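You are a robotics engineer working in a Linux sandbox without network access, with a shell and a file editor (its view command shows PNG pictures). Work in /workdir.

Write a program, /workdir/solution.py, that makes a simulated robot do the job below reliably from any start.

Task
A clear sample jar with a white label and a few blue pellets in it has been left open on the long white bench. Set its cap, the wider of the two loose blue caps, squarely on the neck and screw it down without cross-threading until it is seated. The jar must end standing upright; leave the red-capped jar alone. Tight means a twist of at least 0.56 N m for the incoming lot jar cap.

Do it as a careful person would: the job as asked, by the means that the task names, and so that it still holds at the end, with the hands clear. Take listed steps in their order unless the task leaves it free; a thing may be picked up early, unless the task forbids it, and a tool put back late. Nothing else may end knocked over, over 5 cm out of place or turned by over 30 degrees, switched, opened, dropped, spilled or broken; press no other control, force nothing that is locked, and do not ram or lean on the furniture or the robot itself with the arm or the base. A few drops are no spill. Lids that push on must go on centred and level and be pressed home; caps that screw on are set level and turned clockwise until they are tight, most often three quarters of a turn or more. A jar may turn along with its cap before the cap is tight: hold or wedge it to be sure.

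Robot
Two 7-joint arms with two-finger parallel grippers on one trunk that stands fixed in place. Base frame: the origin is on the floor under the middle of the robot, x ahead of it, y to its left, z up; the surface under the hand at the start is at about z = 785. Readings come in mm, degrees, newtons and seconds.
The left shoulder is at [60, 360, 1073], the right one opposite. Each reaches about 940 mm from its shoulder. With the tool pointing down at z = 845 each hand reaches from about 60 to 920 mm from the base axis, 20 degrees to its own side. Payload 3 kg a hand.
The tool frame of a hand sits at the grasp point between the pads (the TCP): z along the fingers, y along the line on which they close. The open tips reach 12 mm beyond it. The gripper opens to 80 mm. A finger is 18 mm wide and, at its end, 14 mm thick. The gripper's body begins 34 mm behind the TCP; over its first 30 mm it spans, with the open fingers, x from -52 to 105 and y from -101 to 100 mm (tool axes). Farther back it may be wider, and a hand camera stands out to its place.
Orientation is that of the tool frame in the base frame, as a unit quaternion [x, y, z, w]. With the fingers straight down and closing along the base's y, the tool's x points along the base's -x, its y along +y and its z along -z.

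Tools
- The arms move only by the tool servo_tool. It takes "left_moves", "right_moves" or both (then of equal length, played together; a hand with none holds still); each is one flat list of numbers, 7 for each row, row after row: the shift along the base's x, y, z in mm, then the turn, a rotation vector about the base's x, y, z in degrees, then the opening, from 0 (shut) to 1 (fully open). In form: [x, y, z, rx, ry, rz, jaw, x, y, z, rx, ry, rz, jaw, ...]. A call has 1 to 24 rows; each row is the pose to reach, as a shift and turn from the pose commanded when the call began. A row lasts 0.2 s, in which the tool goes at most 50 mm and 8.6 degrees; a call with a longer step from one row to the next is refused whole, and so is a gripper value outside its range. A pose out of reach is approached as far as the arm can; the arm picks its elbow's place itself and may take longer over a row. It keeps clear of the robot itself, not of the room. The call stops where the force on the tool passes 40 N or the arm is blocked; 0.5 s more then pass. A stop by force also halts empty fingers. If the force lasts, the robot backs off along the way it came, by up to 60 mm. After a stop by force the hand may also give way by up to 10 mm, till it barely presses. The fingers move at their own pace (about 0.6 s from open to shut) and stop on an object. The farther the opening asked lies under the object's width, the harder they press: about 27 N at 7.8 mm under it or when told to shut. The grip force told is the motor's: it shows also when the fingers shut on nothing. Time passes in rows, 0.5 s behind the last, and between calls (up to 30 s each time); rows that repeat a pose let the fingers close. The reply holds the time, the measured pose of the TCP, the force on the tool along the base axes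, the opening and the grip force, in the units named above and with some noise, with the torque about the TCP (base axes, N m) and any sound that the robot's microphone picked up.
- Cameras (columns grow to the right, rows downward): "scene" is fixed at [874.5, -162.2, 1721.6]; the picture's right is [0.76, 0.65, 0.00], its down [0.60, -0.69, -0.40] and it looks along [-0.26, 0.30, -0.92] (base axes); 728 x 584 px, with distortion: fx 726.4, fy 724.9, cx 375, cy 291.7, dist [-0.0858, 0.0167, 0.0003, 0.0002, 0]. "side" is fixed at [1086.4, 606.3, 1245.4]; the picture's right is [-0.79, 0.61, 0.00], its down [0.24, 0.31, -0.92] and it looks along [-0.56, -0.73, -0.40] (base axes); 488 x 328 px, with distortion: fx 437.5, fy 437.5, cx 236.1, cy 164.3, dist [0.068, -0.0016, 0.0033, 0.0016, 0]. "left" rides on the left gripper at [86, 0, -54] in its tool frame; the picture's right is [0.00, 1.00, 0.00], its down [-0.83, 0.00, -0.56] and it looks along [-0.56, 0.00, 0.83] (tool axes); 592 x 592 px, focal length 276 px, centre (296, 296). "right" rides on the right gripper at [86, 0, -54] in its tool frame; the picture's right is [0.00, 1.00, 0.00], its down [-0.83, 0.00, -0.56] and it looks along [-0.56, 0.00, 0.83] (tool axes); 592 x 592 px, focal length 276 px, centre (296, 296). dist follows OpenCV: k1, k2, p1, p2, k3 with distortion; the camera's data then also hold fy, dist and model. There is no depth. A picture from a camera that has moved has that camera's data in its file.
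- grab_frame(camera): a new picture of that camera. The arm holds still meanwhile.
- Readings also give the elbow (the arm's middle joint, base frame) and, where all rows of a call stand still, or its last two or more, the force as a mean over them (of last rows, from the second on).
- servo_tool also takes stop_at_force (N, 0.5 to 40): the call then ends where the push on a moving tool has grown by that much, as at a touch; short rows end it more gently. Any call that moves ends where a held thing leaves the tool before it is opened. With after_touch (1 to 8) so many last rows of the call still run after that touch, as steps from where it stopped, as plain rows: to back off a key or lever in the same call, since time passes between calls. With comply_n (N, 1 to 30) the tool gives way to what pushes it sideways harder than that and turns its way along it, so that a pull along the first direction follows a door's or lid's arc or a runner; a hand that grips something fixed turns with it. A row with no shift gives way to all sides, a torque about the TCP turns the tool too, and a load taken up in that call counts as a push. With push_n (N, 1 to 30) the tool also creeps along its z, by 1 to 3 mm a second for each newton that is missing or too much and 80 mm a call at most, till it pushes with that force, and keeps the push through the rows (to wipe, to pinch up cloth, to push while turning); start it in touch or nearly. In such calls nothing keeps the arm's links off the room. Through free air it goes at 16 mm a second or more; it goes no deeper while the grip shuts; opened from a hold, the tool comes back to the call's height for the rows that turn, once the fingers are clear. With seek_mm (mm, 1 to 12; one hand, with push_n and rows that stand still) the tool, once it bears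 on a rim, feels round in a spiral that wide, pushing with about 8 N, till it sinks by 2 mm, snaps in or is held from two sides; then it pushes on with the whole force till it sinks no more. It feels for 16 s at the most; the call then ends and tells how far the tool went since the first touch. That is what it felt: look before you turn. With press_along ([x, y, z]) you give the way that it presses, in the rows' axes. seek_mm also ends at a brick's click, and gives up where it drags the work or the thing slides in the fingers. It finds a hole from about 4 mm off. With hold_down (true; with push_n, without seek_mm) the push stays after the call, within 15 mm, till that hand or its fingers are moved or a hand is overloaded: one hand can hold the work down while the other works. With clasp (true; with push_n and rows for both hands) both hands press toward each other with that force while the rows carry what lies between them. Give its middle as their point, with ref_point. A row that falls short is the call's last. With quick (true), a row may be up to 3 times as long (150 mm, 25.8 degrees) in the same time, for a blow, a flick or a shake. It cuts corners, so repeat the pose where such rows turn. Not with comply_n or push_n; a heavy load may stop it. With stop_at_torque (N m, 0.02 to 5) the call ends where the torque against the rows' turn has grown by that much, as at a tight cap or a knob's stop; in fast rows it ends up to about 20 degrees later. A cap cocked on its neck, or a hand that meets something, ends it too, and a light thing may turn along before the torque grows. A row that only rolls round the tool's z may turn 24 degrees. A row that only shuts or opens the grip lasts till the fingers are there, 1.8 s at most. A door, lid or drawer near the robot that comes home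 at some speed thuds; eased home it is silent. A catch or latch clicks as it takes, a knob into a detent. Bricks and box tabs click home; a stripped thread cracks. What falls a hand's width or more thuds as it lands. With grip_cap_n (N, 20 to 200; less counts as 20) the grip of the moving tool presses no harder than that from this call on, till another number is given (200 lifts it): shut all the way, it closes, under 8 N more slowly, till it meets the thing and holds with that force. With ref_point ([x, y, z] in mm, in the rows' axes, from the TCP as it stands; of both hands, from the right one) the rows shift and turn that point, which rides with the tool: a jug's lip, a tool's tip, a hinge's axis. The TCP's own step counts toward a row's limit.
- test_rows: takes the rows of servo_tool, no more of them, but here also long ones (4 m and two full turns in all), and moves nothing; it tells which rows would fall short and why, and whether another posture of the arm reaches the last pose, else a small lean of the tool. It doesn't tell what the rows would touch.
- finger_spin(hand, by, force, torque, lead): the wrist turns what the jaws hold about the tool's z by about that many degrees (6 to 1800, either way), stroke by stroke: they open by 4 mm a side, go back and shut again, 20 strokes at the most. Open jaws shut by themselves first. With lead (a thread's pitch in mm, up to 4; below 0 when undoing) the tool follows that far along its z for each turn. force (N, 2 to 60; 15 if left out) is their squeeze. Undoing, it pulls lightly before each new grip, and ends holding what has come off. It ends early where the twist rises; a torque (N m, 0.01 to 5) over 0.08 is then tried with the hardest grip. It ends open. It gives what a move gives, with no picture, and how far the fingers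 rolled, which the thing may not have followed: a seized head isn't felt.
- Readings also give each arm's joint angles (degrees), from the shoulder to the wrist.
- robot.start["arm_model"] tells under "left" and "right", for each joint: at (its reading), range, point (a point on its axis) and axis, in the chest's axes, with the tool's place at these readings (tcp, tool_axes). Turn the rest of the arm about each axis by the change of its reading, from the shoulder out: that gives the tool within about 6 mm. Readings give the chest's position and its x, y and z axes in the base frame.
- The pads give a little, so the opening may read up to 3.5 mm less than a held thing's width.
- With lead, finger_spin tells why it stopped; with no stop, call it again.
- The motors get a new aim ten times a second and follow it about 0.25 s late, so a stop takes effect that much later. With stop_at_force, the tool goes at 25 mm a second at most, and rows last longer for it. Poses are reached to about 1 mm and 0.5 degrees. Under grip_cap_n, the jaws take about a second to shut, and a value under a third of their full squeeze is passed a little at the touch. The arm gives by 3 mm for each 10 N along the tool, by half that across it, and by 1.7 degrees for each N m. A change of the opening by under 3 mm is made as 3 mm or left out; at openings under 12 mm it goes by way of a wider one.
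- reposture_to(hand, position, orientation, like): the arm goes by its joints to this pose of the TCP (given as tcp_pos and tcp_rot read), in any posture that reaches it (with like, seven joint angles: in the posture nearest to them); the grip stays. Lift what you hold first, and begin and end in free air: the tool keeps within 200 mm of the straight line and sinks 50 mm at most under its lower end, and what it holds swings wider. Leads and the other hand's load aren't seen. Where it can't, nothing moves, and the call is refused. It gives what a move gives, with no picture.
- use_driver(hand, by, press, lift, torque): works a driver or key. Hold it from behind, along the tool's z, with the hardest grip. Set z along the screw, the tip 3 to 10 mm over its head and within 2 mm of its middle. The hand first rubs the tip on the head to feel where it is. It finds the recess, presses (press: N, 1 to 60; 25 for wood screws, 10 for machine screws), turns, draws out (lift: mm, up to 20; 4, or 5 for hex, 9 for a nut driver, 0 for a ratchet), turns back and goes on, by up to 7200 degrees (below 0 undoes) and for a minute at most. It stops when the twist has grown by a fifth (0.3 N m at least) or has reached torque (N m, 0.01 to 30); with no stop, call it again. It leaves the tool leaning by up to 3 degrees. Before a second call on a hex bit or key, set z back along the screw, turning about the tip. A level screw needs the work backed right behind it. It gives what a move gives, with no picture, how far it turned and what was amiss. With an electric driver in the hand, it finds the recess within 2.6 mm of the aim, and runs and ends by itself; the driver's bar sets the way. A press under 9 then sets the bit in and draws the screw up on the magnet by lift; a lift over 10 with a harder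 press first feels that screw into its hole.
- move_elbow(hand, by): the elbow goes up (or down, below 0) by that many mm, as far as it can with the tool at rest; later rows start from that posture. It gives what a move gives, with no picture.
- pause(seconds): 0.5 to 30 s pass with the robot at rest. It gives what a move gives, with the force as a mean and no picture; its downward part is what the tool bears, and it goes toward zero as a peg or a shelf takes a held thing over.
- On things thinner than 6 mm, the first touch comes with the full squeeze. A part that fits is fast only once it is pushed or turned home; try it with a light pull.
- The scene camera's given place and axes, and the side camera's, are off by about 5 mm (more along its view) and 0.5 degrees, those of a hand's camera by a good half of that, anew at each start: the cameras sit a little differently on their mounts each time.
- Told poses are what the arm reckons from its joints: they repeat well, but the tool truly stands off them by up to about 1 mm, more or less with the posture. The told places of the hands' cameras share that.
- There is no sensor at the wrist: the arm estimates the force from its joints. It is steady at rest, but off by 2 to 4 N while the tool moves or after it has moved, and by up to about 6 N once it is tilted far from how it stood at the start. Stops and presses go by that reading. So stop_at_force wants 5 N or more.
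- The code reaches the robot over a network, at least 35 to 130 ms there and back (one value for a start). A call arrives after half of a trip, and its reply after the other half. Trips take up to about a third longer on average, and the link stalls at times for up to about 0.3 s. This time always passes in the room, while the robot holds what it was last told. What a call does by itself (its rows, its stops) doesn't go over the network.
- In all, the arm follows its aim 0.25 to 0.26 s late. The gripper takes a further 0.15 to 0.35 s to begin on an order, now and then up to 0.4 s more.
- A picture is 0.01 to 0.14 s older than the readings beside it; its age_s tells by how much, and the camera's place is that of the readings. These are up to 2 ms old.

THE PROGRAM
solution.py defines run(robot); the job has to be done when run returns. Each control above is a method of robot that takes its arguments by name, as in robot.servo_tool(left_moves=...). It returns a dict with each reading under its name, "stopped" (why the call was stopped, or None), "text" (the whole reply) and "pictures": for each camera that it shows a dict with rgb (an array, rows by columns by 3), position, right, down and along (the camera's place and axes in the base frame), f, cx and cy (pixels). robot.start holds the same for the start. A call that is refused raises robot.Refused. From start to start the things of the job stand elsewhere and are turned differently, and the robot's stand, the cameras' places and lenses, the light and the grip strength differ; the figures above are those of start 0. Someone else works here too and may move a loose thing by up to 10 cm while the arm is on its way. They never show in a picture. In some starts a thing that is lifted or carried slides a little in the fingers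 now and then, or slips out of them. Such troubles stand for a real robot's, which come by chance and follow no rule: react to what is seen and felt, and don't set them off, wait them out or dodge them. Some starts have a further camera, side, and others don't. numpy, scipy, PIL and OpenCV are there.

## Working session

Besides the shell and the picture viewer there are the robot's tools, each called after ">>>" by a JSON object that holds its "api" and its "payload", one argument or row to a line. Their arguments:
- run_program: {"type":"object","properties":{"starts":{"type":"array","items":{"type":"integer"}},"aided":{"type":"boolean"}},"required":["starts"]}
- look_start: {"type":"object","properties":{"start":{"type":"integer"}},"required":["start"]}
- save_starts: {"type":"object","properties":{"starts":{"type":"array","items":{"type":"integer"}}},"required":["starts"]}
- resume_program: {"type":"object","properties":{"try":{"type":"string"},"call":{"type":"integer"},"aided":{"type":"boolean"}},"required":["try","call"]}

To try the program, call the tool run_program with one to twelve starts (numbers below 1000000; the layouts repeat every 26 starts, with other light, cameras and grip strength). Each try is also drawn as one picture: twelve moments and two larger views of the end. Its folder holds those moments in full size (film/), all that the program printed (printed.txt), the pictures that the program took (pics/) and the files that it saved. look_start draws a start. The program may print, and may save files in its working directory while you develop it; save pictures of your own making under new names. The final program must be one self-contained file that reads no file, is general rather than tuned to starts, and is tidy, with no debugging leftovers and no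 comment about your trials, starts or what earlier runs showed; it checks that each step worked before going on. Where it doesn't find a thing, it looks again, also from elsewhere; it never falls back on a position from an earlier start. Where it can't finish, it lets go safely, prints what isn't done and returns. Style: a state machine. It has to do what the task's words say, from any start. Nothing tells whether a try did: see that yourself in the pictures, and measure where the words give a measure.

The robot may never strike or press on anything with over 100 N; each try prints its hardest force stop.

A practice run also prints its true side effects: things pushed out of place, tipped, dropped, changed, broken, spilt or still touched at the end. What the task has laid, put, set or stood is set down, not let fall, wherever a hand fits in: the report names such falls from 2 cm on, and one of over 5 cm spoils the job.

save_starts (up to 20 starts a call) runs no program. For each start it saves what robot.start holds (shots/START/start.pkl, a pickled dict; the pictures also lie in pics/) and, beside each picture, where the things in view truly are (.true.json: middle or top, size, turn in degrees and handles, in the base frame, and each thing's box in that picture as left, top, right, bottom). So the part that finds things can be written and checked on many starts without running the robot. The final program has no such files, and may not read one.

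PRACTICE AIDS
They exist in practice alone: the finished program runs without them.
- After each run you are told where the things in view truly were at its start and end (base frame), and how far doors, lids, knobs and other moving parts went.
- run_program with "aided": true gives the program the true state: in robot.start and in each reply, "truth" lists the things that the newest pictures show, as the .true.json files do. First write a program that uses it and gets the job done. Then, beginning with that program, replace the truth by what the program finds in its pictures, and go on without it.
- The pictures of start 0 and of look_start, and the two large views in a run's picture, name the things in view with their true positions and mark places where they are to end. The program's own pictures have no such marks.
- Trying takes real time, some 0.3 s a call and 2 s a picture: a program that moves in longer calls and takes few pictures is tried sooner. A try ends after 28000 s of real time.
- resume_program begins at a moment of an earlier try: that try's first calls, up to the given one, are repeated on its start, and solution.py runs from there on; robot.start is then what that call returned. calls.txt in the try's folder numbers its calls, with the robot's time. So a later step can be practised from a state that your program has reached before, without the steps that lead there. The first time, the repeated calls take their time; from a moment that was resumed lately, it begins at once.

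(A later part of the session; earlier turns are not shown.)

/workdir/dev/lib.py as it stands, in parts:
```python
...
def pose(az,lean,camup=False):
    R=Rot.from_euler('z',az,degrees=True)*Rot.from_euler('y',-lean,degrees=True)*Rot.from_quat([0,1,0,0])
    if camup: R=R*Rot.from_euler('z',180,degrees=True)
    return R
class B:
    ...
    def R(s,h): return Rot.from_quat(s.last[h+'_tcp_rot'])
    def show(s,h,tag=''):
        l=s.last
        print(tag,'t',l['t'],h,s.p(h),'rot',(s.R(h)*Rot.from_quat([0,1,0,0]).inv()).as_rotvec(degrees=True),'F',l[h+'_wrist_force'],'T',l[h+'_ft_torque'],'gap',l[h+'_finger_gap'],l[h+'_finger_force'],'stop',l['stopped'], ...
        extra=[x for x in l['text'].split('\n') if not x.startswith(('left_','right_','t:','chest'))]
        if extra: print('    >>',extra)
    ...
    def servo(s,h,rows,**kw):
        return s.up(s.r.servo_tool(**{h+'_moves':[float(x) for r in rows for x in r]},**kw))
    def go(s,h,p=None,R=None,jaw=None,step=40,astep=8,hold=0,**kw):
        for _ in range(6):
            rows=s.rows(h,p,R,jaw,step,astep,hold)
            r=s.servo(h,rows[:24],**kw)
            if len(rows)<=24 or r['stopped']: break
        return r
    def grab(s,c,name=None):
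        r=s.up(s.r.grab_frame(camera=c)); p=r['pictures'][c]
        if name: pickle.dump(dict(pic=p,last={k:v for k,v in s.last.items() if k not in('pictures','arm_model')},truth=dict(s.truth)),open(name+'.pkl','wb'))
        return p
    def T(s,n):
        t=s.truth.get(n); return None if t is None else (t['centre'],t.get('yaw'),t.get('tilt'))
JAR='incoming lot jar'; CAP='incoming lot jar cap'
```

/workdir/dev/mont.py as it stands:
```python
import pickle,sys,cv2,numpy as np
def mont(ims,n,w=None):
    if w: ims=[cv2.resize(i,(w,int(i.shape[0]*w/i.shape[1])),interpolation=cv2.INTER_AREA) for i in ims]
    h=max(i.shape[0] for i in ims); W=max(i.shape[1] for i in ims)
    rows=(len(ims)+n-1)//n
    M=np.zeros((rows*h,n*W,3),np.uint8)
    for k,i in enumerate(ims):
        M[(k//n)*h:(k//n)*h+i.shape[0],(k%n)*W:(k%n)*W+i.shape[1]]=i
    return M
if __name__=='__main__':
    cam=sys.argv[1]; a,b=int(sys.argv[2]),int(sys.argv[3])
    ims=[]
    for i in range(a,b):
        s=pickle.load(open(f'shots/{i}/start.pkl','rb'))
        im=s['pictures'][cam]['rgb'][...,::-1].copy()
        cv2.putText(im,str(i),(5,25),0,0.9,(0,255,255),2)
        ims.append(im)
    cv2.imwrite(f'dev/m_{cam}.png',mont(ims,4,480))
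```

```bash
cd /workdir; ls runs/003_start11 runs/003_start11/pics; cut -c1-400 runs/003_start11/printed.txt | head -40; cut -c1-200 runs/003_start11/calls.txt
```

```text
runs/003_start11:
a0.pkl
a1.pkl
a2.pkl
a3.pkl
a4.pkl
a5.pkl
calls.txt
film
film.png
pics
printed.txt
solution.py

runs/003_start11/pics:
000_left.json
000_left.png
000_right.json
000_right.png
000_scene.json
000_scene.png
000_side.json
000_side.png
002_right.json
002_right.png
004_right.json
004_right.png
008_right.json
008_right.png
012_right.json
012_right.png
015_right.json
015_right.png
017_right.json
017_right.png
018_side.json
018_side.png
020_scene.json
020_scene.png
022_scene.json
022_scene.png
024_scene.json
024_scene.png
026_scene.json
026_scene.png
027_side.json
027_side.png
dict_keys(['stopped', 'text', 't', 'left_tcp_pos', 'left_tcp_rot', 'left_wrist_force', 'left_ft_torque', 'left_finger_gap', 'left_finger_force', 'left_joint angles', 'left_elbow', 'right_tcp_pos', 'right_tcp_rot', 'right_wrist_force', 'right_ft_torque', 'right_finger_gap', 'right_finger_force', 'right_joint angles', 'right_elbow', 'chest position', 'chest axes', 'truth', 'pictures', 'arm_model'])
[{'name': 'incoming lot jar', 'centre': [722.0, 7.0, 827.0], 'size': [56.0, 56.0, 85.0], 'yaw': 35.0, 'tilt': 0, 'foot_top_z': [785.0, 870.0]}, {'name': 'incoming lot jar cap', 'centre': [730.0, -100.0, 792.0], 'size': [56.0, 56.0, 15.0], 'yaw': -90.0, 'tilt': 0, 'foot_top_z': [785.0, 800.0]}, {'name': 'retain jar cap', 'centre': [845.0, -435.0, 856.0], 'size': [56.0, 56.0, 15.0], 'yaw': -90.0, 't
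t: 2.0
left_tcp_pos: [476.5, 199.2, 1128.1]
left_tcp_rot: [0.002, 1.0, 0.0, 0.0]
left_wrist_force: [3.0, 1.1, 1.1]
left_ft_torque: [-0.28, 0.44, 0.01]
left_finger_gap: 80.0
left_finger_force: 0.0
left_joint angles: [12.0, -19.9, 8.1, 131.1, 2.9, 68.7, 18.4]
left_elbow: [27.0, 355.0, 1398.0]
right_tcp_pos: [729.8, -100.1, 919.8]
right_tcp_rot: [0.001, 1.0, -0.001, -0.001]
right_wrist_force: [-1.0, -1.7, 0.9]
right_ft_torque: [0.26, -0.15, 0.07]
right_finger_gap: 80.0
right_finger_force: 0.2
right_joint angles: [16.0, 39.4, 6.7, 83.5, -5.1, 57.5, 24.1]
right_elbow: [311.0, -278.1, 1265.1]
right joints allow a turn about the tool's z of: [110.0, -250.0]
chest position: [-0.3, -0.1, 1073.1]
chest axes: [[1.0, 0.0, 0.0002], [0.0, 1.0, 0.0001], [-0.0002, -0.0001, 1.0]]
dict_keys(['stopped', 'text', 't', 'left_tcp_pos', 'left_tcp_rot', 'left_wrist_force', 'left_ft_torque', 'left_finger_gap', 'left_finger_force', 'left_joint angles', 'left_elbow', 'right_tcp_pos', 'right_tcp_rot', 'right_wrist_force', 'right_ft_torque', 'right_finger_gap', 'right_finger_force', 'right_joint angles', 'right_elbow', "right joints allow a turn about the tool's z of", 'chest position'
 t 3.2 right [722.5   6.7 920.6] rot [-0.23  0.   -0.11] F [0.0, -2.1, 2.2] T [0.12, -0.14, 0.07] gap 80.0 0.0 stop None q [24.2, 47.8, 7.3, 68.8, -6.2, 63.8, 32.0]
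    >> ["right joints allow a turn about the tool's z of: [100.0, -260.0]"]
 t 7.6 right [735.5 -94.9 827. ] rot [ 6.42 -1.38  1.49] F [-1.9, -1.7, -1.2] T [0.22, -0.31, -0.08] gap 80.0 0.0 stop stopped in row 4 (right hand): the force on the tool passed its limit at 42 N (the readings are from after the stop); the commanded pose is now the measured one q [12.7, 47.4, 9.5, 85.9, -1.9, 43.8, 18.9]
    >> ["right joints allow a turn about the tool's z of: [120.0, -250.0]", 'stops so far: 2, the hardest at 42 N', 'stopped in row 4 (right hand): the force on the tool passed its limit at 42 N (the readings are from after the stop); the commanded pose is now the measured one']
closed t 9.5 right [735.8 -97.7 827.5] rot [ 5.62 -1.26  1.15] F [-1.0, -2.2, 1.0] T [0.43, -0.19, -0.02] gap 0.0 25.3 stop None q [13.1, 47.5, 9.0, 85.5, -2.4, 44.4, 19.5]
    >> ["right joints allow a turn about the tool's z of: [120.0, -250.0]", 'stops so far: 2, the hardest at 42 N']
lift t 10.5 right [730.8 -99.9 899. ] rot [-0.46 -0.11  0.  ] F [1.0, -2.5, 0.2] T [0.27, 0.12, -0.04] gap 0.0 25.6 stop None q [16.5, 41.0, 6.1, 83.9, -5.5, 55.5, 24.3]
    >> ["right joints allow a turn about the tool's z of: [110.0, -250.0]", 'stops so far: 2, the hardest at 42 N']
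([730.0, -100.0, 792.0], -90.0, 0)
over t 11.8 right [721.9   6.8 895.6] rot [-0.11 -0.11 -0.11] F [0.4, -2.4, 0.9] T [0.18, -0.06, 0.09] gap 0.0 25.0 stop None q [24.4, 49.4, 6.9, 69.9, -6.1, 61.0, 31.9]
    >> ["right joints allow a turn about the tool's z of: [100.0, -260.0]", 'stops so far: 2, the hardest at 42 N']
([730.0, -100.0, 792.0], -90.0, 0) ([724.0, 10.0, 827.0], 36.0, 0)
down t 15.2 right [721.6   7.6 868.1] rot [ 0.11 -0.11  0.  ] F [0.2, -1.1, 1.6] T [0.13, -0.04, 0.09] gap 0.0 25.1 stop None q [24.5, 51.5, 6.7, 70.3, -6.2, 58.4, 31.9]
    >> ["right joints allow a turn about the tool's z of: [100.0, -260.0]", 'stops so far: 2, the hardest at 42 N']
([730.0, -100.0, 792.0], -90.0, 0) ([724.0, 10.0, 827.0], 36.0, 0)
turn t 16.6 right [722.2   6.9 860.5] rot [  0.23   0.23 -24.13] F [-1.0, -2.3, 1.2] T [0.19, -0.11, 0.11] gap 0.0 24.9 stop None q [27.1, 52.2, 2.7, 70.0, -2.0, 58.0, 54.0]
    >> ["right joints allow a turn about the tool's z of: [70.0, -280.0]", 'stops so far: 2, the hardest at 42 N']
1 2.0 s servo_tool
2 2.0 s grab_frame
3 3.2 s servo_tool
4 3.3 s grab_frame
5 4.5 s servo_tool
6 5.9 s servo_tool
7 6.0 s grab_frame
8 7.6 s servo_tool
9 9.5 s servo_tool
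10 10.5 s servo_tool
11 10.6 s grab_frame
12 11.8 s servo_tool
13 11.8 s grab_frame
14 15.2 s servo_tool
15 15.3 s grab_frame
16 15.4 s grab_frame
17 16.6 s servo_tool
18 16.6 s grab_frame
19 17.8 s servo_tool
20 17.9 s grab_frame
21 19.1 s servo_tool
22 19.1 s grab_frame
23 20.3 s servo_tool
24 20.4 s grab_frame
25 20.5 s grab_frame
```

View /workdir/runs/003_start11/film.png

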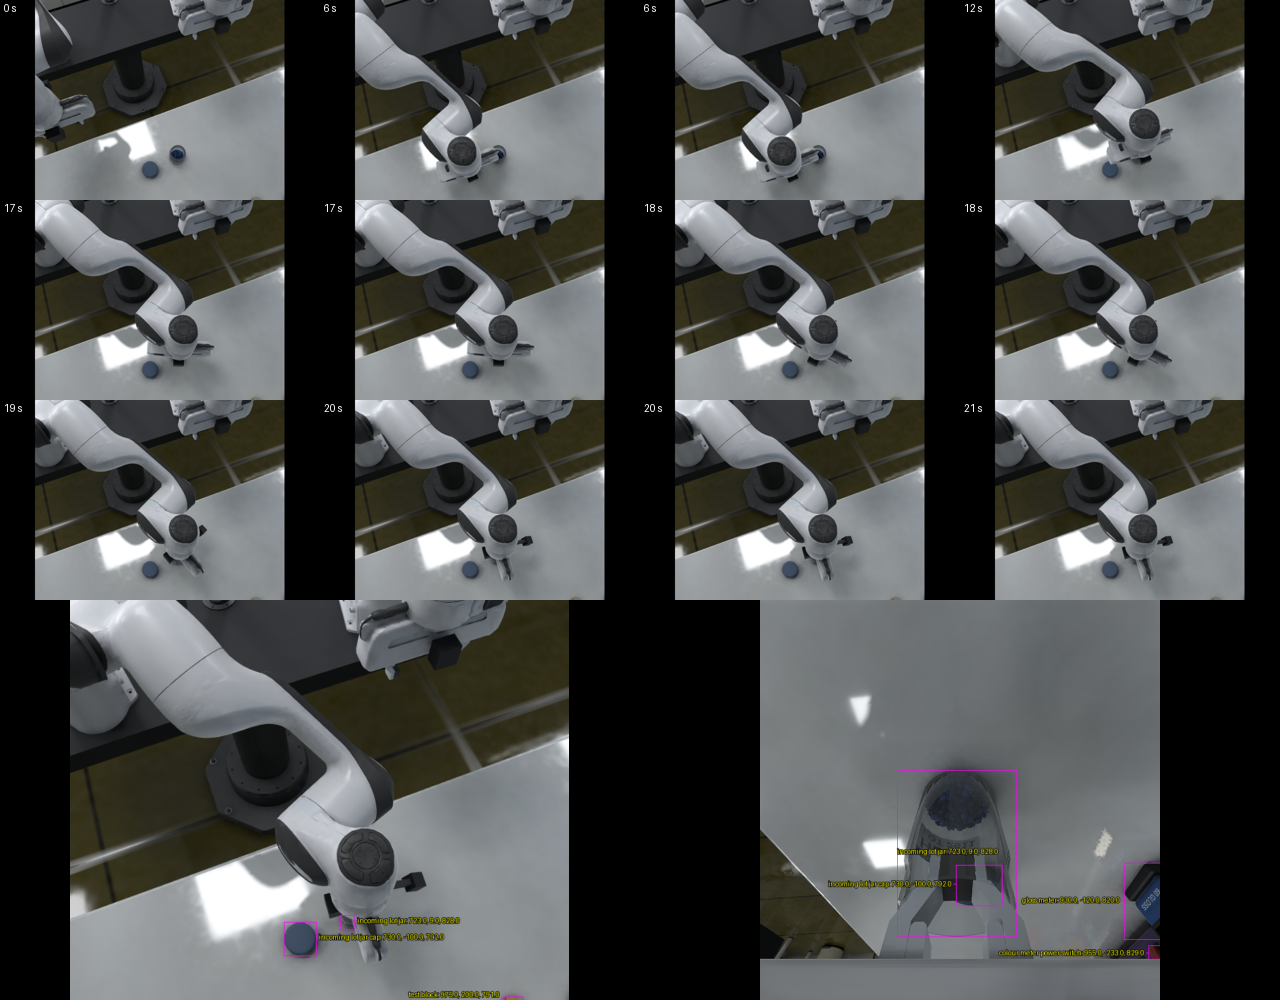

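```bash
cd /workdir; cat > dev/v.py <<'E'
import sys,cv2
sys.path.insert(0,'/workdir/dev')
from mont import mont
# usage: v.py ncols width file[:x0,y0,x1,y1] ...
n=int(sys.argv[1]); w=int(sys.argv[2]); ims=[]
for a in sys.argv[3:]:
    f,*c=a.split(':'); im=cv2.imread(f)
    if c:
        x0,y0,x1,y1=map(int,c[0].split(',')); im=im[y0:y1,x0:x1]
    im=cv2.resize(im,(w,int(im.shape[0]*w/im.shape[1])),interpolation=cv2.INTER_CUBIC if w>im.shape[1] else cv2.INTER_AREA)
    cv2.putText(im,'/'.join(f.split('/')[-3::2]),(3,14),0,0.45,(0,255,255),1)
    ims.append(im)
cv2.imwrite('/workdir/dev/v.png',mont(ims,n))
E
P=runs/003_start11/pics; python3 dev/v.py 2 640 $P/002_right.png $P/004_right.png $P/018_side.png $P/027_side.png
```

```text
(no output)
```

View /workdir/dev/v.png

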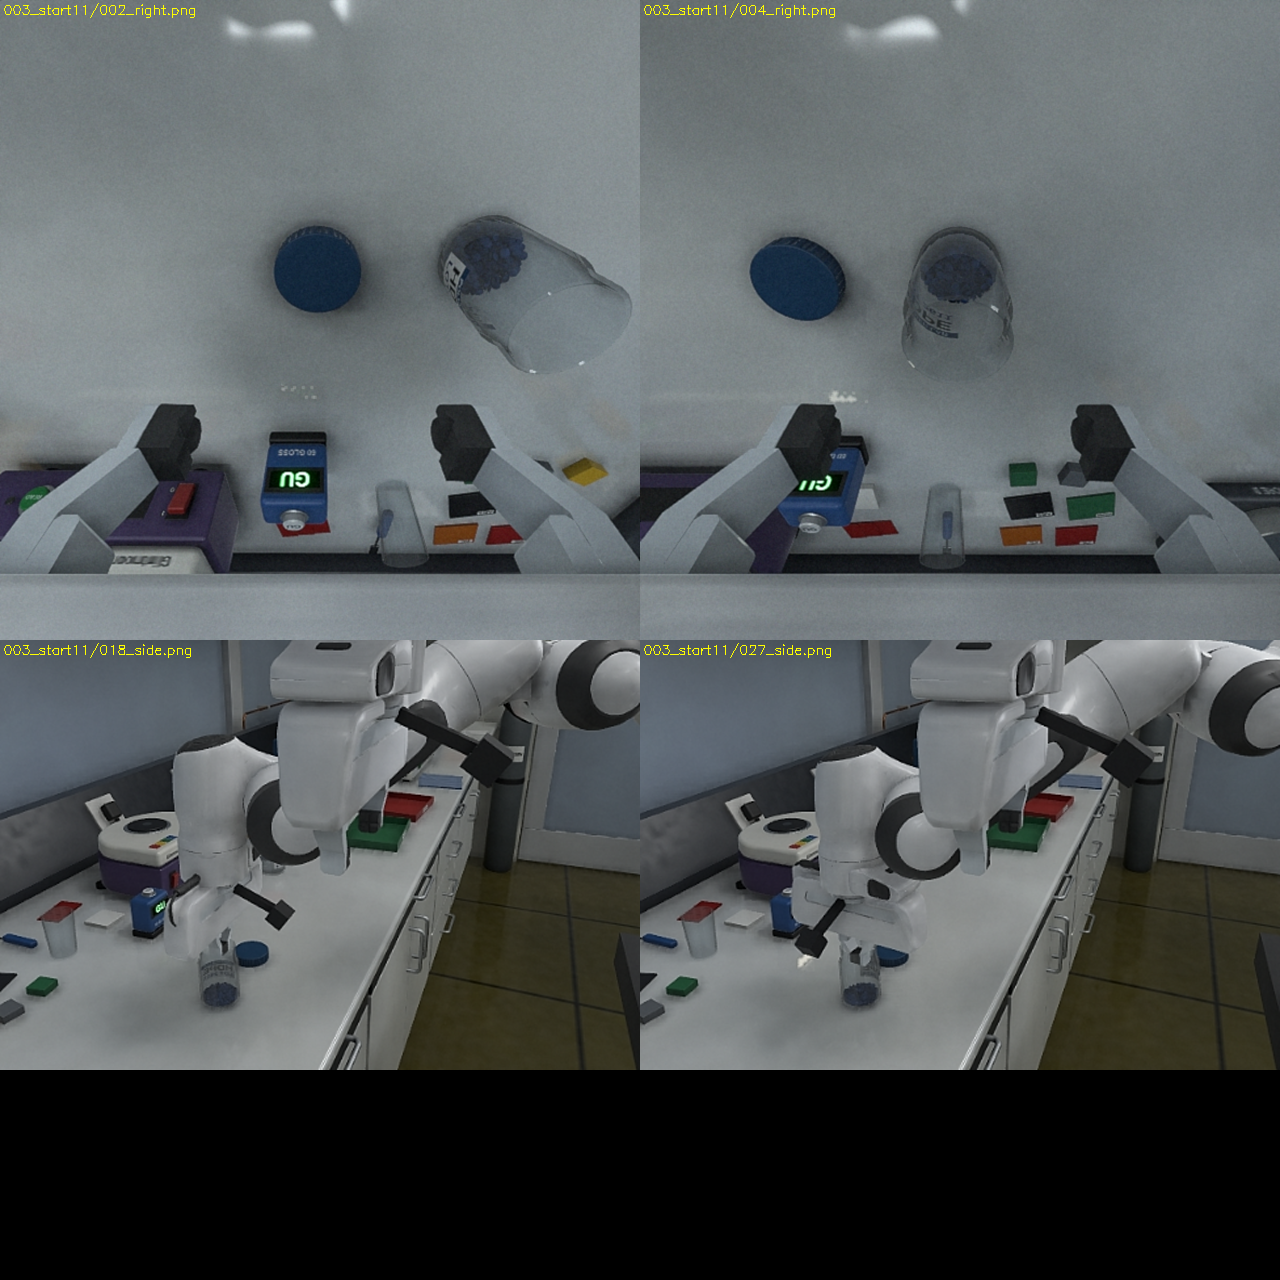

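```bash
cd /workdir; cat > dev/cam.py <<'E'
import numpy as np, cv2
def project(c,P):
    P=np.atleast_2d(P)-c['position']
    x=P@c['right']; y=P@c['down']; z=P@c['along']
    u=x/z; v=y/z
    if 'dist' in c:
        k1,k2,p1,p2,k3=c['dist']; r2=u*u+v*v; g=1+k1*r2+k2*r2**2+k3*r2**3
        u,v=u*g+2*p1*u*v+p2*(r2+2*u*u), v*g+p1*(r2+2*v*v)+2*p2*u*v
    return np.c_[c['cx']+c['f']*u,c['cy']+c.get('fy',c['f'])*v]
E
cat > /tmp/t.py <<'E'
import sys; sys.path.insert(0,'dev')
from cam import *; from mont import mont
import pickle, itertools
from scipy.spatial.transform import Rotation as Rot
ims=[]
for i,cam,h in [(7,'side','right'),(10,'side','right'),(14,'side','left'),(9,'scene','right'),(15,'scene','left'),(2,'scene','left')]:
    s=pickle.load(open(f'shots/{i}/start.pkl','rb')); c=s['pictures'][cam]
    p=np.array(s[h+'_tcp_pos']); R=Rot.from_quat(s[h+'_tcp_rot'])
    u=project(c,p+R.apply([0,0,-50]))[0]; k=3 if cam=='scene' else 4
    H=100 if cam=='scene' else 75
    M=np.array([[k,0,k*(H-u[0])],[0,k,k*(H-u[1])]],float)
    im=cv2.warpAffine(c['rgb'][...,::-1],M,(600,600),flags=cv2.INTER_CUBIC)
    def box(lo,hi,col):
        C=np.array(list(itertools.product(*zip(lo,hi)))); U=project(c,p+R.apply(C))@M[:,:2].T+M[:,2]
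        for a in range(8):
            for b_ in range(a):
                if bin(a^b_).count('1')==1: cv2.line(im,tuple(U[a].astype(int)),tuple(U[b_].astype(int)),col,1)
    box((-31,-101,-100),(31,101,-37),(0,255,0)); box((-52,-20,-85),(-31,20,-45),(0,0,255)); box((70,-15,-75),(105,15,-37),(255,255,0))
    ims.append(im)
cv2.imwrite('dev/v.png',mont(ims,3,520))
E
python3 /tmp/t.py
```

```text
(no output)
```

View /workdir/dev/v.png

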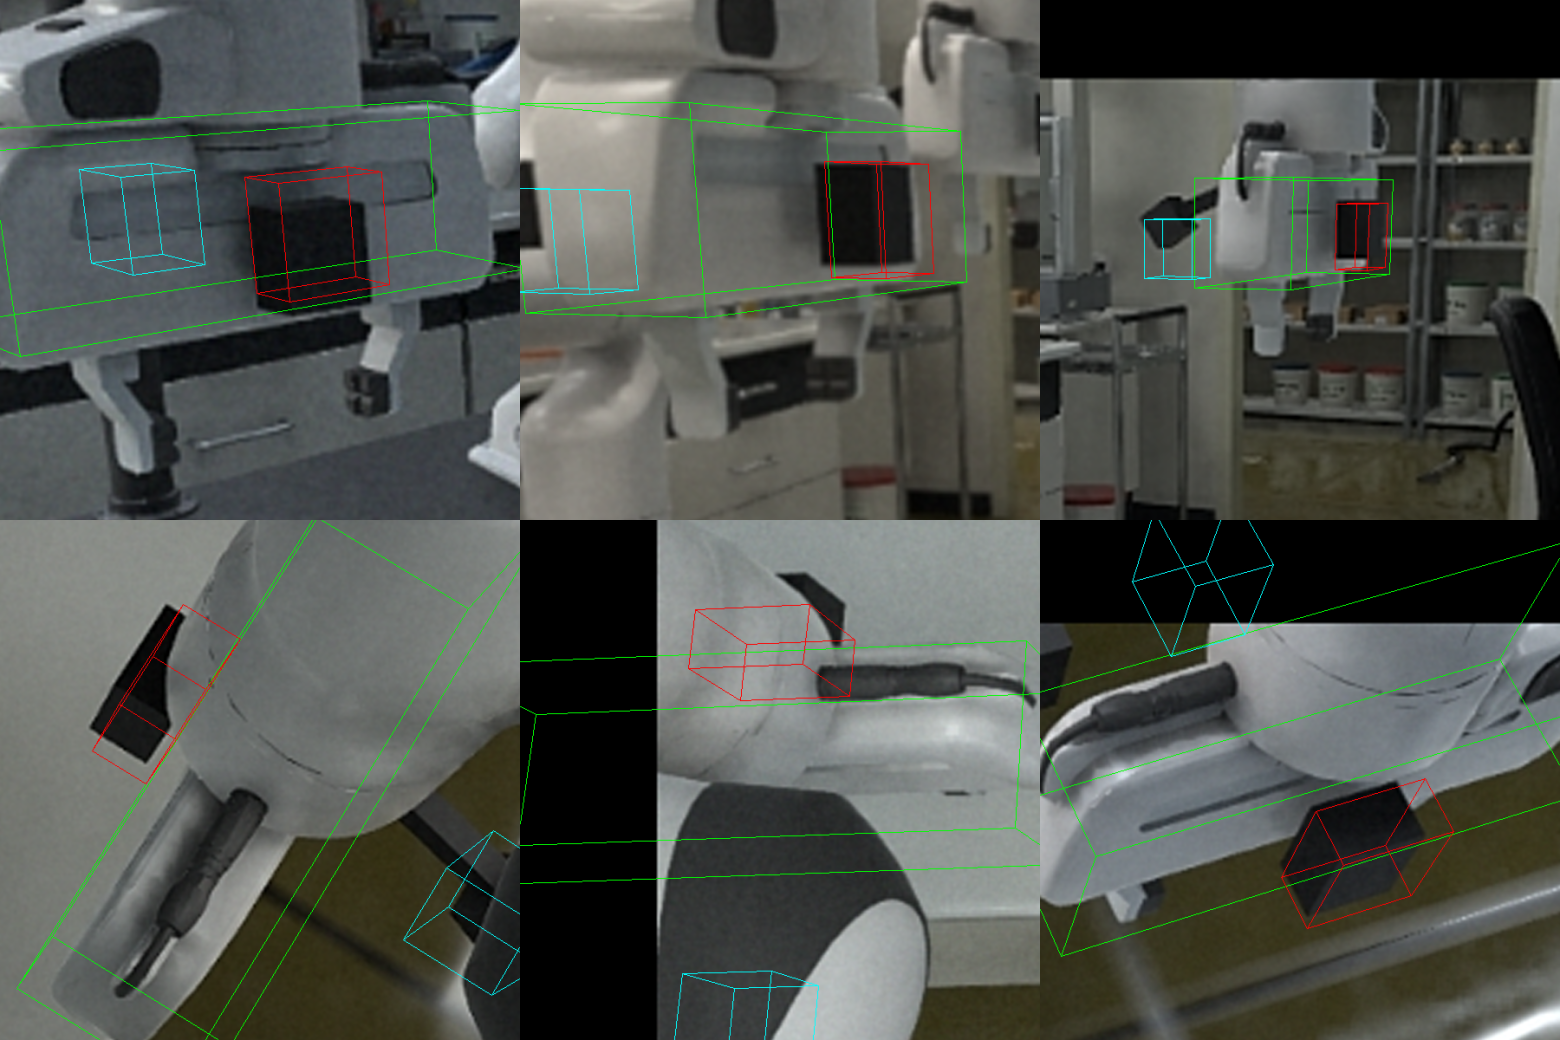

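```bash
cd /workdir; sed -i "s/if not x.startswith(('left_','right_','t:','chest'))/if not x.startswith(('left','right','t:','chest','stopped in','stops so'))/" dev/lib.py
cat > dev/e2.py <<'E'
def run(robot):
    b=B(robot)
    jar=np.array(b.truth[JAR]['centre']); cap=np.array(b.truth[CAP]['centre'])
    D=pose(90,0)
    b.go('left',b.p('left')+[0,150,0])
    r=b.go('right',[cap[0],cap[1],930],D)
    b.go('right',[cap[0],cap[1],830],D); b.grab('right','a2')
    b.go('right',[cap[0],cap[1],799],D,step=10); b.show('right')
    b.go('right',jaw=0,hold=2); b.show('right','closed')
    b.go('right',[cap[0],cap[1],900],D); b.show('right','lift'); b.grab('right','a3'); print(b.T(CAP))
    b.go('right',[jar[0],jar[1],895],D); b.show('right','over'); b.grab('right','a4'); print(b.T(CAP),b.T(JAR))
    b.go('right',[jar[0],jar[1],868],D,step=2,stop_at_force=6); b.show('right','down'); b.grab('right','a5'); print(b.T(CAP),b.T(JAR))
    b.grab('side')
    for k in range(6):
        r=b.servo('right',[[0,0,0,0,0,-8*(i+1),0] for i in range(4)],push_n=10); b.show('right','turn'); b.grab('right'); print(b.T(CAP),b.T(JAR))
    b.grab('side')
E
cat dev/lib.py dev/e2.py > solution.py
```

```text
(no output)
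```

>>> {"api": "run_program", "payload": {
  "starts": [11],
  "aided": true
}}

```text
start 11: the program ran to its end; ended at 24 s after 26 calls; force stops 0; side effects: lot jar/cap is still touched; picture: runs/004_start11/film.png
truly, at the start (base frame, mm): incoming lot jar middle [722.0, 7.0, 827.0], turned 35.0 degrees; incoming lot jar cap middle [730.0, -100.0, 792.0], turned -90.0 degrees; retain jar cap middle [845.0, -435.0, 856.0], turned -90.0 degrees; retain jar middle [845.0, -435.0, 822.0], turned -90.0 degrees; gloss meter button middle [930.0, -120.0, 859.0], slid to -0.0 (shut 0.0, open 4.0); colour meter power switch middle [955.0, -233.0, 829.0], turned to -0.0 degrees (shut 0.0, open 24.0)
truly, at the end (base frame, mm): incoming lot jar middle [724.0, 8.0, 828.0], turned 17.0 degrees; incoming lot jar cap middle [723.0, 8.0, 867.0], turned 78.0 degrees; gauge top drawer middle [757.0, -30.0, 666.0], slid to 0.0 (shut 0.0, open 410.0); gloss meter middle [930.0, -120.0, 820.0], turned -90.0 degrees; test block middle [975.0, 80.0, 791.0], turned 96.0 degrees; test block middle [975.0, 140.0, 791.0], turned 78.0 degrees; sample cup middle [1020.0, -10.0, 821.0], turned -90.0 degrees; test block middle [975.0, 200.0, 791.0], turned 60.0 degrees; colour meter power switch middle [955.0, -233.0, 829.0], turned to -0.0 degrees (shut 0.0, open 24.0); white reference tile middle [1030.0, -120.0, 789.0], turned -90.0 degrees; gauge third drawer middle [755.0, -30.0, 522.0], slid to 0.0 (shut 0.0, open 410.0); test plaque middle [1060.0, 100.0, 787.0], turned -75.0 degrees; test plaque middle [1060.0, 180.0, 787.0], turned -75.0 degrees; lab spatula middle [1150.0, -10.0, 791.0], turned -2.0 degrees; stepped colour chip middle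 [1130.0, -120.0, 787.0], turned -82.0 degrees; hardness tester power switch middle [1030.0, 309.0, 974.0], turned to -0.0 degrees (shut 0.0, open 24.0)
truly, parts that move: gloss meter button slides from 0 (shut) to 4 (open) mm: -0 at the start, -0 to -0 on the way, -0 at the end; colour meter power switch turns from 0 (shut) to 24 (open) degrees: -0 at the start, -0 to -0 on the way, -0 at the end; gauge top drawer slides from 0 (shut) to 410 (open) mm: 0 at the start, 0 to 0 on the way, 0 at the end; colour meter start button slides from 0 (shut) to 4 (open) mm: -0 at the start, -0 to -0 on the way, -0 at the end; colour meter calibrate button slides from 0 (shut) to 4 (open) mm: -0 at the start, -0 to -0 on the way, -0 at the end; gauge third drawer slides from 0 (shut) to 410 (open) mm: 0 at the start, 0 to 0 on the way, 0 at the end; hardness tester power switch turns from 0 (shut) to 24 (open) degrees: -0 at the start, -0 to -0 on the way, -0 at the end
0.0 stop None q [11.3, 51.1, 12.4, 83.5, -13.5, 46.7, -61.5]
closed t 9.1 right [ 729.1 -100.5  797.8] rot [-0.25 -0.13 89.59] F [0.1, -3.5, -0.4] T [0.41, 0.0, 0.11] gap 54.6 31.9 stop None q [11.3, 51.1, 12.4, 83.5, -13.4, 46.7, -61.2]
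lift t 10.4 right [ 730.  -100.3  900.2] rot [ 0.38  0.25 90.16] F [0.9, -2.6, 1.6] T [0.32, 0.07, 0.1] gap 54.6 31.5 stop None q [9.8, 41.8, 14.6, 83.6, -11.3, 56.3, -62.9]
([730.0, -100.0, 896.0], -90.0, 1)
over t 11.6 right [722.1   6.3 894.8] rot [-0.13 -0.13 90.  ] F [1.0, 0.0, 1.5] T [-0.07, 0.01, 0.09] gap 54.6 31.9 stop None q [19.1, 50.2, 14.7, 69.8, -12.9, 61.5, -55.1]
([722.0, 7.0, 890.0], -90.0, 0) ([722.0, 7.0, 827.0], 35.0, 0)
down t 15.1 right [722.1   8.5 873.8] rot [ 0.   -0.13 90.  ] F [0.3, 0.2, 1.4] T [0.05, -0.1, 0.07] gap 54.6 31.7 stop stopped in row 14 (right hand): the force on the tool changed by as much as was asked; the commanded pose now lies on the row's line, as far along as the tool got q [19.4, 52.0, 14.5, 69.7, -13.2, 59.7, -54.9]
([722.0, 9.0, 869.0], -90.0, 0) ([722.0, 9.0, 828.0], 35.0, 0)
turn t 16.7 right [723.9   8.4 873.7] rot [-0.24 -0.36 57.9 ] F [0.9, -2.5, 8.3] T [0.07, -0.11, 0.18] gap 54.6 32.3 stop None q [23.1, 51.6, 9.0, 69.6, -8.4, 59.0, -25.0]
([724.0, 9.0, 869.0], -122.0, 0) ([724.0, 9.0, 828.0], 26.0, 0)
turn t 18.1 right [723.9   7.5 873.4] rot [ 0.12 -0.35 26.01] F [-1.6, -2.3, 11.0] T [0.07, -0.24, 0.03] gap 54.6 32.1 stop None q [26.5, 51.3, 3.6, 69.8, -3.4, 58.6, 4.5]
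([724.0, 8.0, 868.0], -154.0, 0) ([724.0, 8.0, 827.0], 23.0, 0)
turn t 19.6 right [723.8   8.  873.1] rot [ 0.11 -0.34 -5.96] F [-0.6, -1.9, 8.2] T [0.0, -0.15, 0.05] gap 54.6 32.3 stop None q [30.2, 51.4, -1.8, 69.6, 1.5, 58.8, 34.3]
([724.0, 8.0, 868.0], 174.0, 0) ([724.0, 8.0, 827.0], 21.0, 0)
turn t 21.0 right [723.6   7.7 872.9] rot [  0.12  -0.47 -37.92] F [0.0, -2.8, 8.4] T [0.28, -0.08, 0.08] gap 54.6 32.5 stop None q [33.9, 51.4, -7.3, 69.9, 6.4, 58.6, 63.9]
([724.0, 8.0, 868.0], 142.0, 0) ([724.0, 8.0, 828.0], 20.0, 0)
turn t 22.5 right [723.6   7.9 872.3] rot [  0.12  -0.24 -70.05] F [-0.7, -3.3, 8.8] T [0.3, -0.07, 0.05] gap 54.6 31.5 stop None q [37.4, 52.2, -12.6, 69.3, 11.3, 59.4, 93.8]
([724.0, 8.0, 867.0], 110.0, 0) ([724.0, 8.0, 828.0], 19.0, 0)
turn t 23.9 right [723.5   7.8 872.1] rot [   0.53    0.   -102.02] F [0.7, -2.2, 9.3] T [0.41, -0.1, -0.02] gap 54.6 31.4 stop None q [46.5, 54.8, -26.7, 69.1, 24.9, 61.2, 119.9]
([723.0, 8.0, 867.0], 78.0, 0) ([724.0, 8.0, 828.0], 17.0, 0)
```

```bash
cd /workdir; cat > dev/e3.py <<'E'
def run(robot):
    b=B(robot)
    b.jaw['right']=0
    b.servo('right',[[0,0,2.5,0,0,0,0.9]]*3); b.show('right','open')
    b.servo('right',[[0,0,0,0,0,20*(i+1),0.9] for i in range(10)]); b.show('right','back')
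    b.servo('right',[[0,0,0,0,0,0,0]]*3); b.show('right','shut')
    for k in range(13):
        r=b.servo('right',[[0,0,0,0,0,-4*(i+1),0] for i in range(4)],push_n=10 if k<7 else 28); b.show('right','turn'); b.grab('right'); print(b.T(CAP),b.T(JAR))
    b.grab('side')
E
cat dev/lib.py dev/e3.py > solution.py; tail -3 runs/004_start11/calls.txt
```

```text
24 23.9 s servo_tool
25 24.0 s grab_frame
26 24.1 s grab_frame
```

>>> {"api": "resume_program", "payload": {
  "try": "004_start11",
  "call": 26,
  "aided": true
}}

```text
start 11: the program ran to its end; ended at 49 s after 30 calls; force stops 0; side effects: lot jar/cap is still touched; picture: runs/005_start11/film.png
truly, at the start (base frame, mm): incoming lot jar middle [722.0, 7.0, 827.0], turned 35.0 degrees; incoming lot jar cap middle [730.0, -100.0, 792.0], turned -90.0 degrees; retain jar cap middle [845.0, -435.0, 856.0], turned -90.0 degrees; retain jar middle [845.0, -435.0, 822.0], turned -90.0 degrees; gloss meter button middle [930.0, -120.0, 859.0], slid to -0.0 (shut 0.0, open 4.0); colour meter power switch middle [955.0, -233.0, 829.0], turned to -0.0 degrees (shut 0.0, open 24.0)
truly, at the end (base frame, mm): incoming lot jar middle [726.0, 9.0, 827.0], turned -118.0 degrees; incoming lot jar cap middle [726.0, 9.0, 866.0], turned -130.0 degrees; gauge top drawer middle [757.0, -30.0, 666.0], slid to 0.0 (shut 0.0, open 410.0); gloss meter middle [930.0, -120.0, 820.0], turned -90.0 degrees; test block middle [975.0, 80.0, 791.0], turned 96.0 degrees; test block middle [975.0, 140.0, 791.0], turned 78.0 degrees; sample cup middle [1020.0, -10.0, 821.0], turned -90.0 degrees; test block middle [975.0, 200.0, 791.0], turned 60.0 degrees; colour meter power switch middle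 [955.0, -233.0, 829.0], turned to -0.0 degrees (shut 0.0, open 24.0); white reference tile middle [1030.0, -120.0, 789.0], turned -90.0 degrees; gauge third drawer middle [755.0, -30.0, 522.0], slid to 0.0 (shut 0.0, open 410.0); test plaque middle [1060.0, 100.0, 787.0], turned -75.0 degrees; test plaque middle [1060.0, 180.0, 787.0], turned -75.0 degrees; lab spatula middle [1150.0, -10.0, 791.0], turned -2.0 degrees; stepped colour chip middle [1130.0, -120.0, 787.0], turned -82.0 degrees; hardness tester power switch middle [1030.0, 309.0, 974.0], turned to -0.0 degrees (shut 0.0, open 24.0)
truly, parts that move: gloss meter button slides from 0 (shut) to 4 (open) mm: -0 at the start, -0 to -0 on the way, -0 at the end; colour meter power switch turns from 0 (shut) to 24 (open) degrees: -0 at the start, -0 to -0 on the way, -0 at the end; gauge top drawer slides from 0 (shut) to 410 (open) mm: 0 at the start, 0 to 0 on the way, 0 at the end; colour meter start button slides from 0 (shut) to 4 (open) mm: -0 at the start, -0 to -0 on the way, -0 at the end; colour meter calibrate button slides from 0 (shut) to 4 (open) mm: -0 at the start, -0 to -0 on the way, -0 at the end; gauge third drawer slides from 0 (shut) to 410 (open) mm: 0 at the start, 0 to 0 on the way, 0 at the end; hardness tester power switch turns from 0 (shut) to 24 (open) degrees: -0 at the start, -0 to -0 on the way, -0 at the end
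4, 58.9, -22.6]
([723.0, 8.0, 867.0], 30.0, 0) ([723.0, 8.0, 828.0], 12.0, 0)
turn t 35.2 right [722.9   8.8 867.5] rot [ 0.23  0.12 34.08] F [-3.4, -3.3, 12.3] T [0.24, -0.18, 0.09] gap 55.2 32.1 stop None q [33.0, 52.2, -5.9, 69.1, 5.7, 59.0, -7.7]
([723.0, 9.0, 866.0], 14.0, 0) ([723.0, 8.0, 828.0], 11.0, 0)
turn t 36.7 right [722.6   9.9 867.4] rot [ 0.35  0.   18.3 ] F [-4.8, -1.1, 8.9] T [0.45, -0.47, 0.08] gap 55.2 32.2 stop None q [34.7, 52.3, -8.4, 69.3, 8.2, 58.9, 7.1]
([722.0, 10.0, 866.0], -1.0, 0) ([722.0, 10.0, 828.0], 5.0, 0)
turn t 38.2 right [722.9   9.6 867.3] rot [ 0.46 -0.23  2.18] F [-0.4, -2.4, 12.0] T [0.27, -0.08, 0.06] gap 55.2 32.0 stop None q [36.5, 52.3, -11.0, 69.7, 10.4, 58.5, 22.1]
([723.0, 10.0, 866.0], -18.0, 0) ([723.0, 10.0, 827.0], -10.0, 0)
turn t 39.7 right [722.9  10.  867.4] rot [  0.46   0.   -13.78] F [-1.7, -1.2, 8.0] T [0.36, -0.25, -0.03] gap 55.2 31.7 stop None q [38.0, 52.7, -13.4, 69.3, 12.8, 59.1, 37.0]
([723.0, 10.0, 866.0], -34.0, 0) ([722.0, 10.0, 828.0], -26.0, 0)
turn t 41.2 right [725.2  11.  866.8] rot [  0.58  -0.7  -29.54] F [-0.3, -1.7, 26.6] T [0.2, -0.11, 0.13] gap 55.2 32.0 stop None q [39.8, 53.5, -16.0, 68.8, 14.9, 58.9, 52.0]
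([725.0, 11.0, 866.0], -49.0, 0) ([725.0, 11.0, 827.0], -38.0, 0)
turn t 42.7 right [726.2   9.8 866.9] rot [  0.59  -0.59 -45.64] F [-0.7, -4.4, 30.5] T [0.07, -0.17, 0.24] gap 55.2 31.4 stop None q [41.2, 54.0, -18.5, 68.5, 17.2, 59.4, 67.0]
([726.0, 10.0, 866.0], -65.0, 0) ([726.0, 10.0, 827.0], -54.0, 0)
turn t 44.1 right [725.4   9.5 866.8] rot [  0.6   -0.6  -61.59] F [-0.8, -2.7, 27.3] T [-0.03, -0.15, 0.2] gap 55.2 32.1 stop None q [42.8, 54.3, -21.0, 68.7, 19.5, 59.6, 81.9]
([725.0, 10.0, 866.0], -81.0, 0) ([726.0, 10.0, 827.0], -70.0, 0)
turn t 45.6 right [725.6  10.3 866.9] rot [  0.62  -0.5  -77.82] F [-0.4, -3.0, 28.2] T [0.18, -0.05, 0.24] gap 55.2 32.3 stop None q [44.4, 55.0, -23.4, 68.3, 21.8, 60.2, 97.2]
([725.0, 10.0, 866.0], -98.0, 0) ([726.0, 10.0, 827.0], -86.0, 0)
turn t 47.0 right [725.6  10.  866.8] rot [  0.64  -0.39 -93.73] F [-0.1, -2.7, 28.0] T [0.15, 0.0, 0.31] gap 55.2 32.3 stop None q [45.8, 55.5, -25.7, 68.2, 24.0, 60.6, 112.1]
([725.0, 10.0, 866.0], -113.0, 0) ([726.0, 10.0, 827.0], -102.0, 0)
turn t 48.5 right [725.5   9.5 867. ] rot [   1.07   -0.27 -109.69] F [0.5, -4.0, 29.0] T [0.22, -0.12, 0.13] gap 55.2 31.9 stop None q [58.0, 63.8, -48.3, 67.0, 46.5, 67.1, 119.7]
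([725.0, 10.0, 866.0], -129.0, 0) ([726.0, 9.0, 827.0], -117.0, 0)
```

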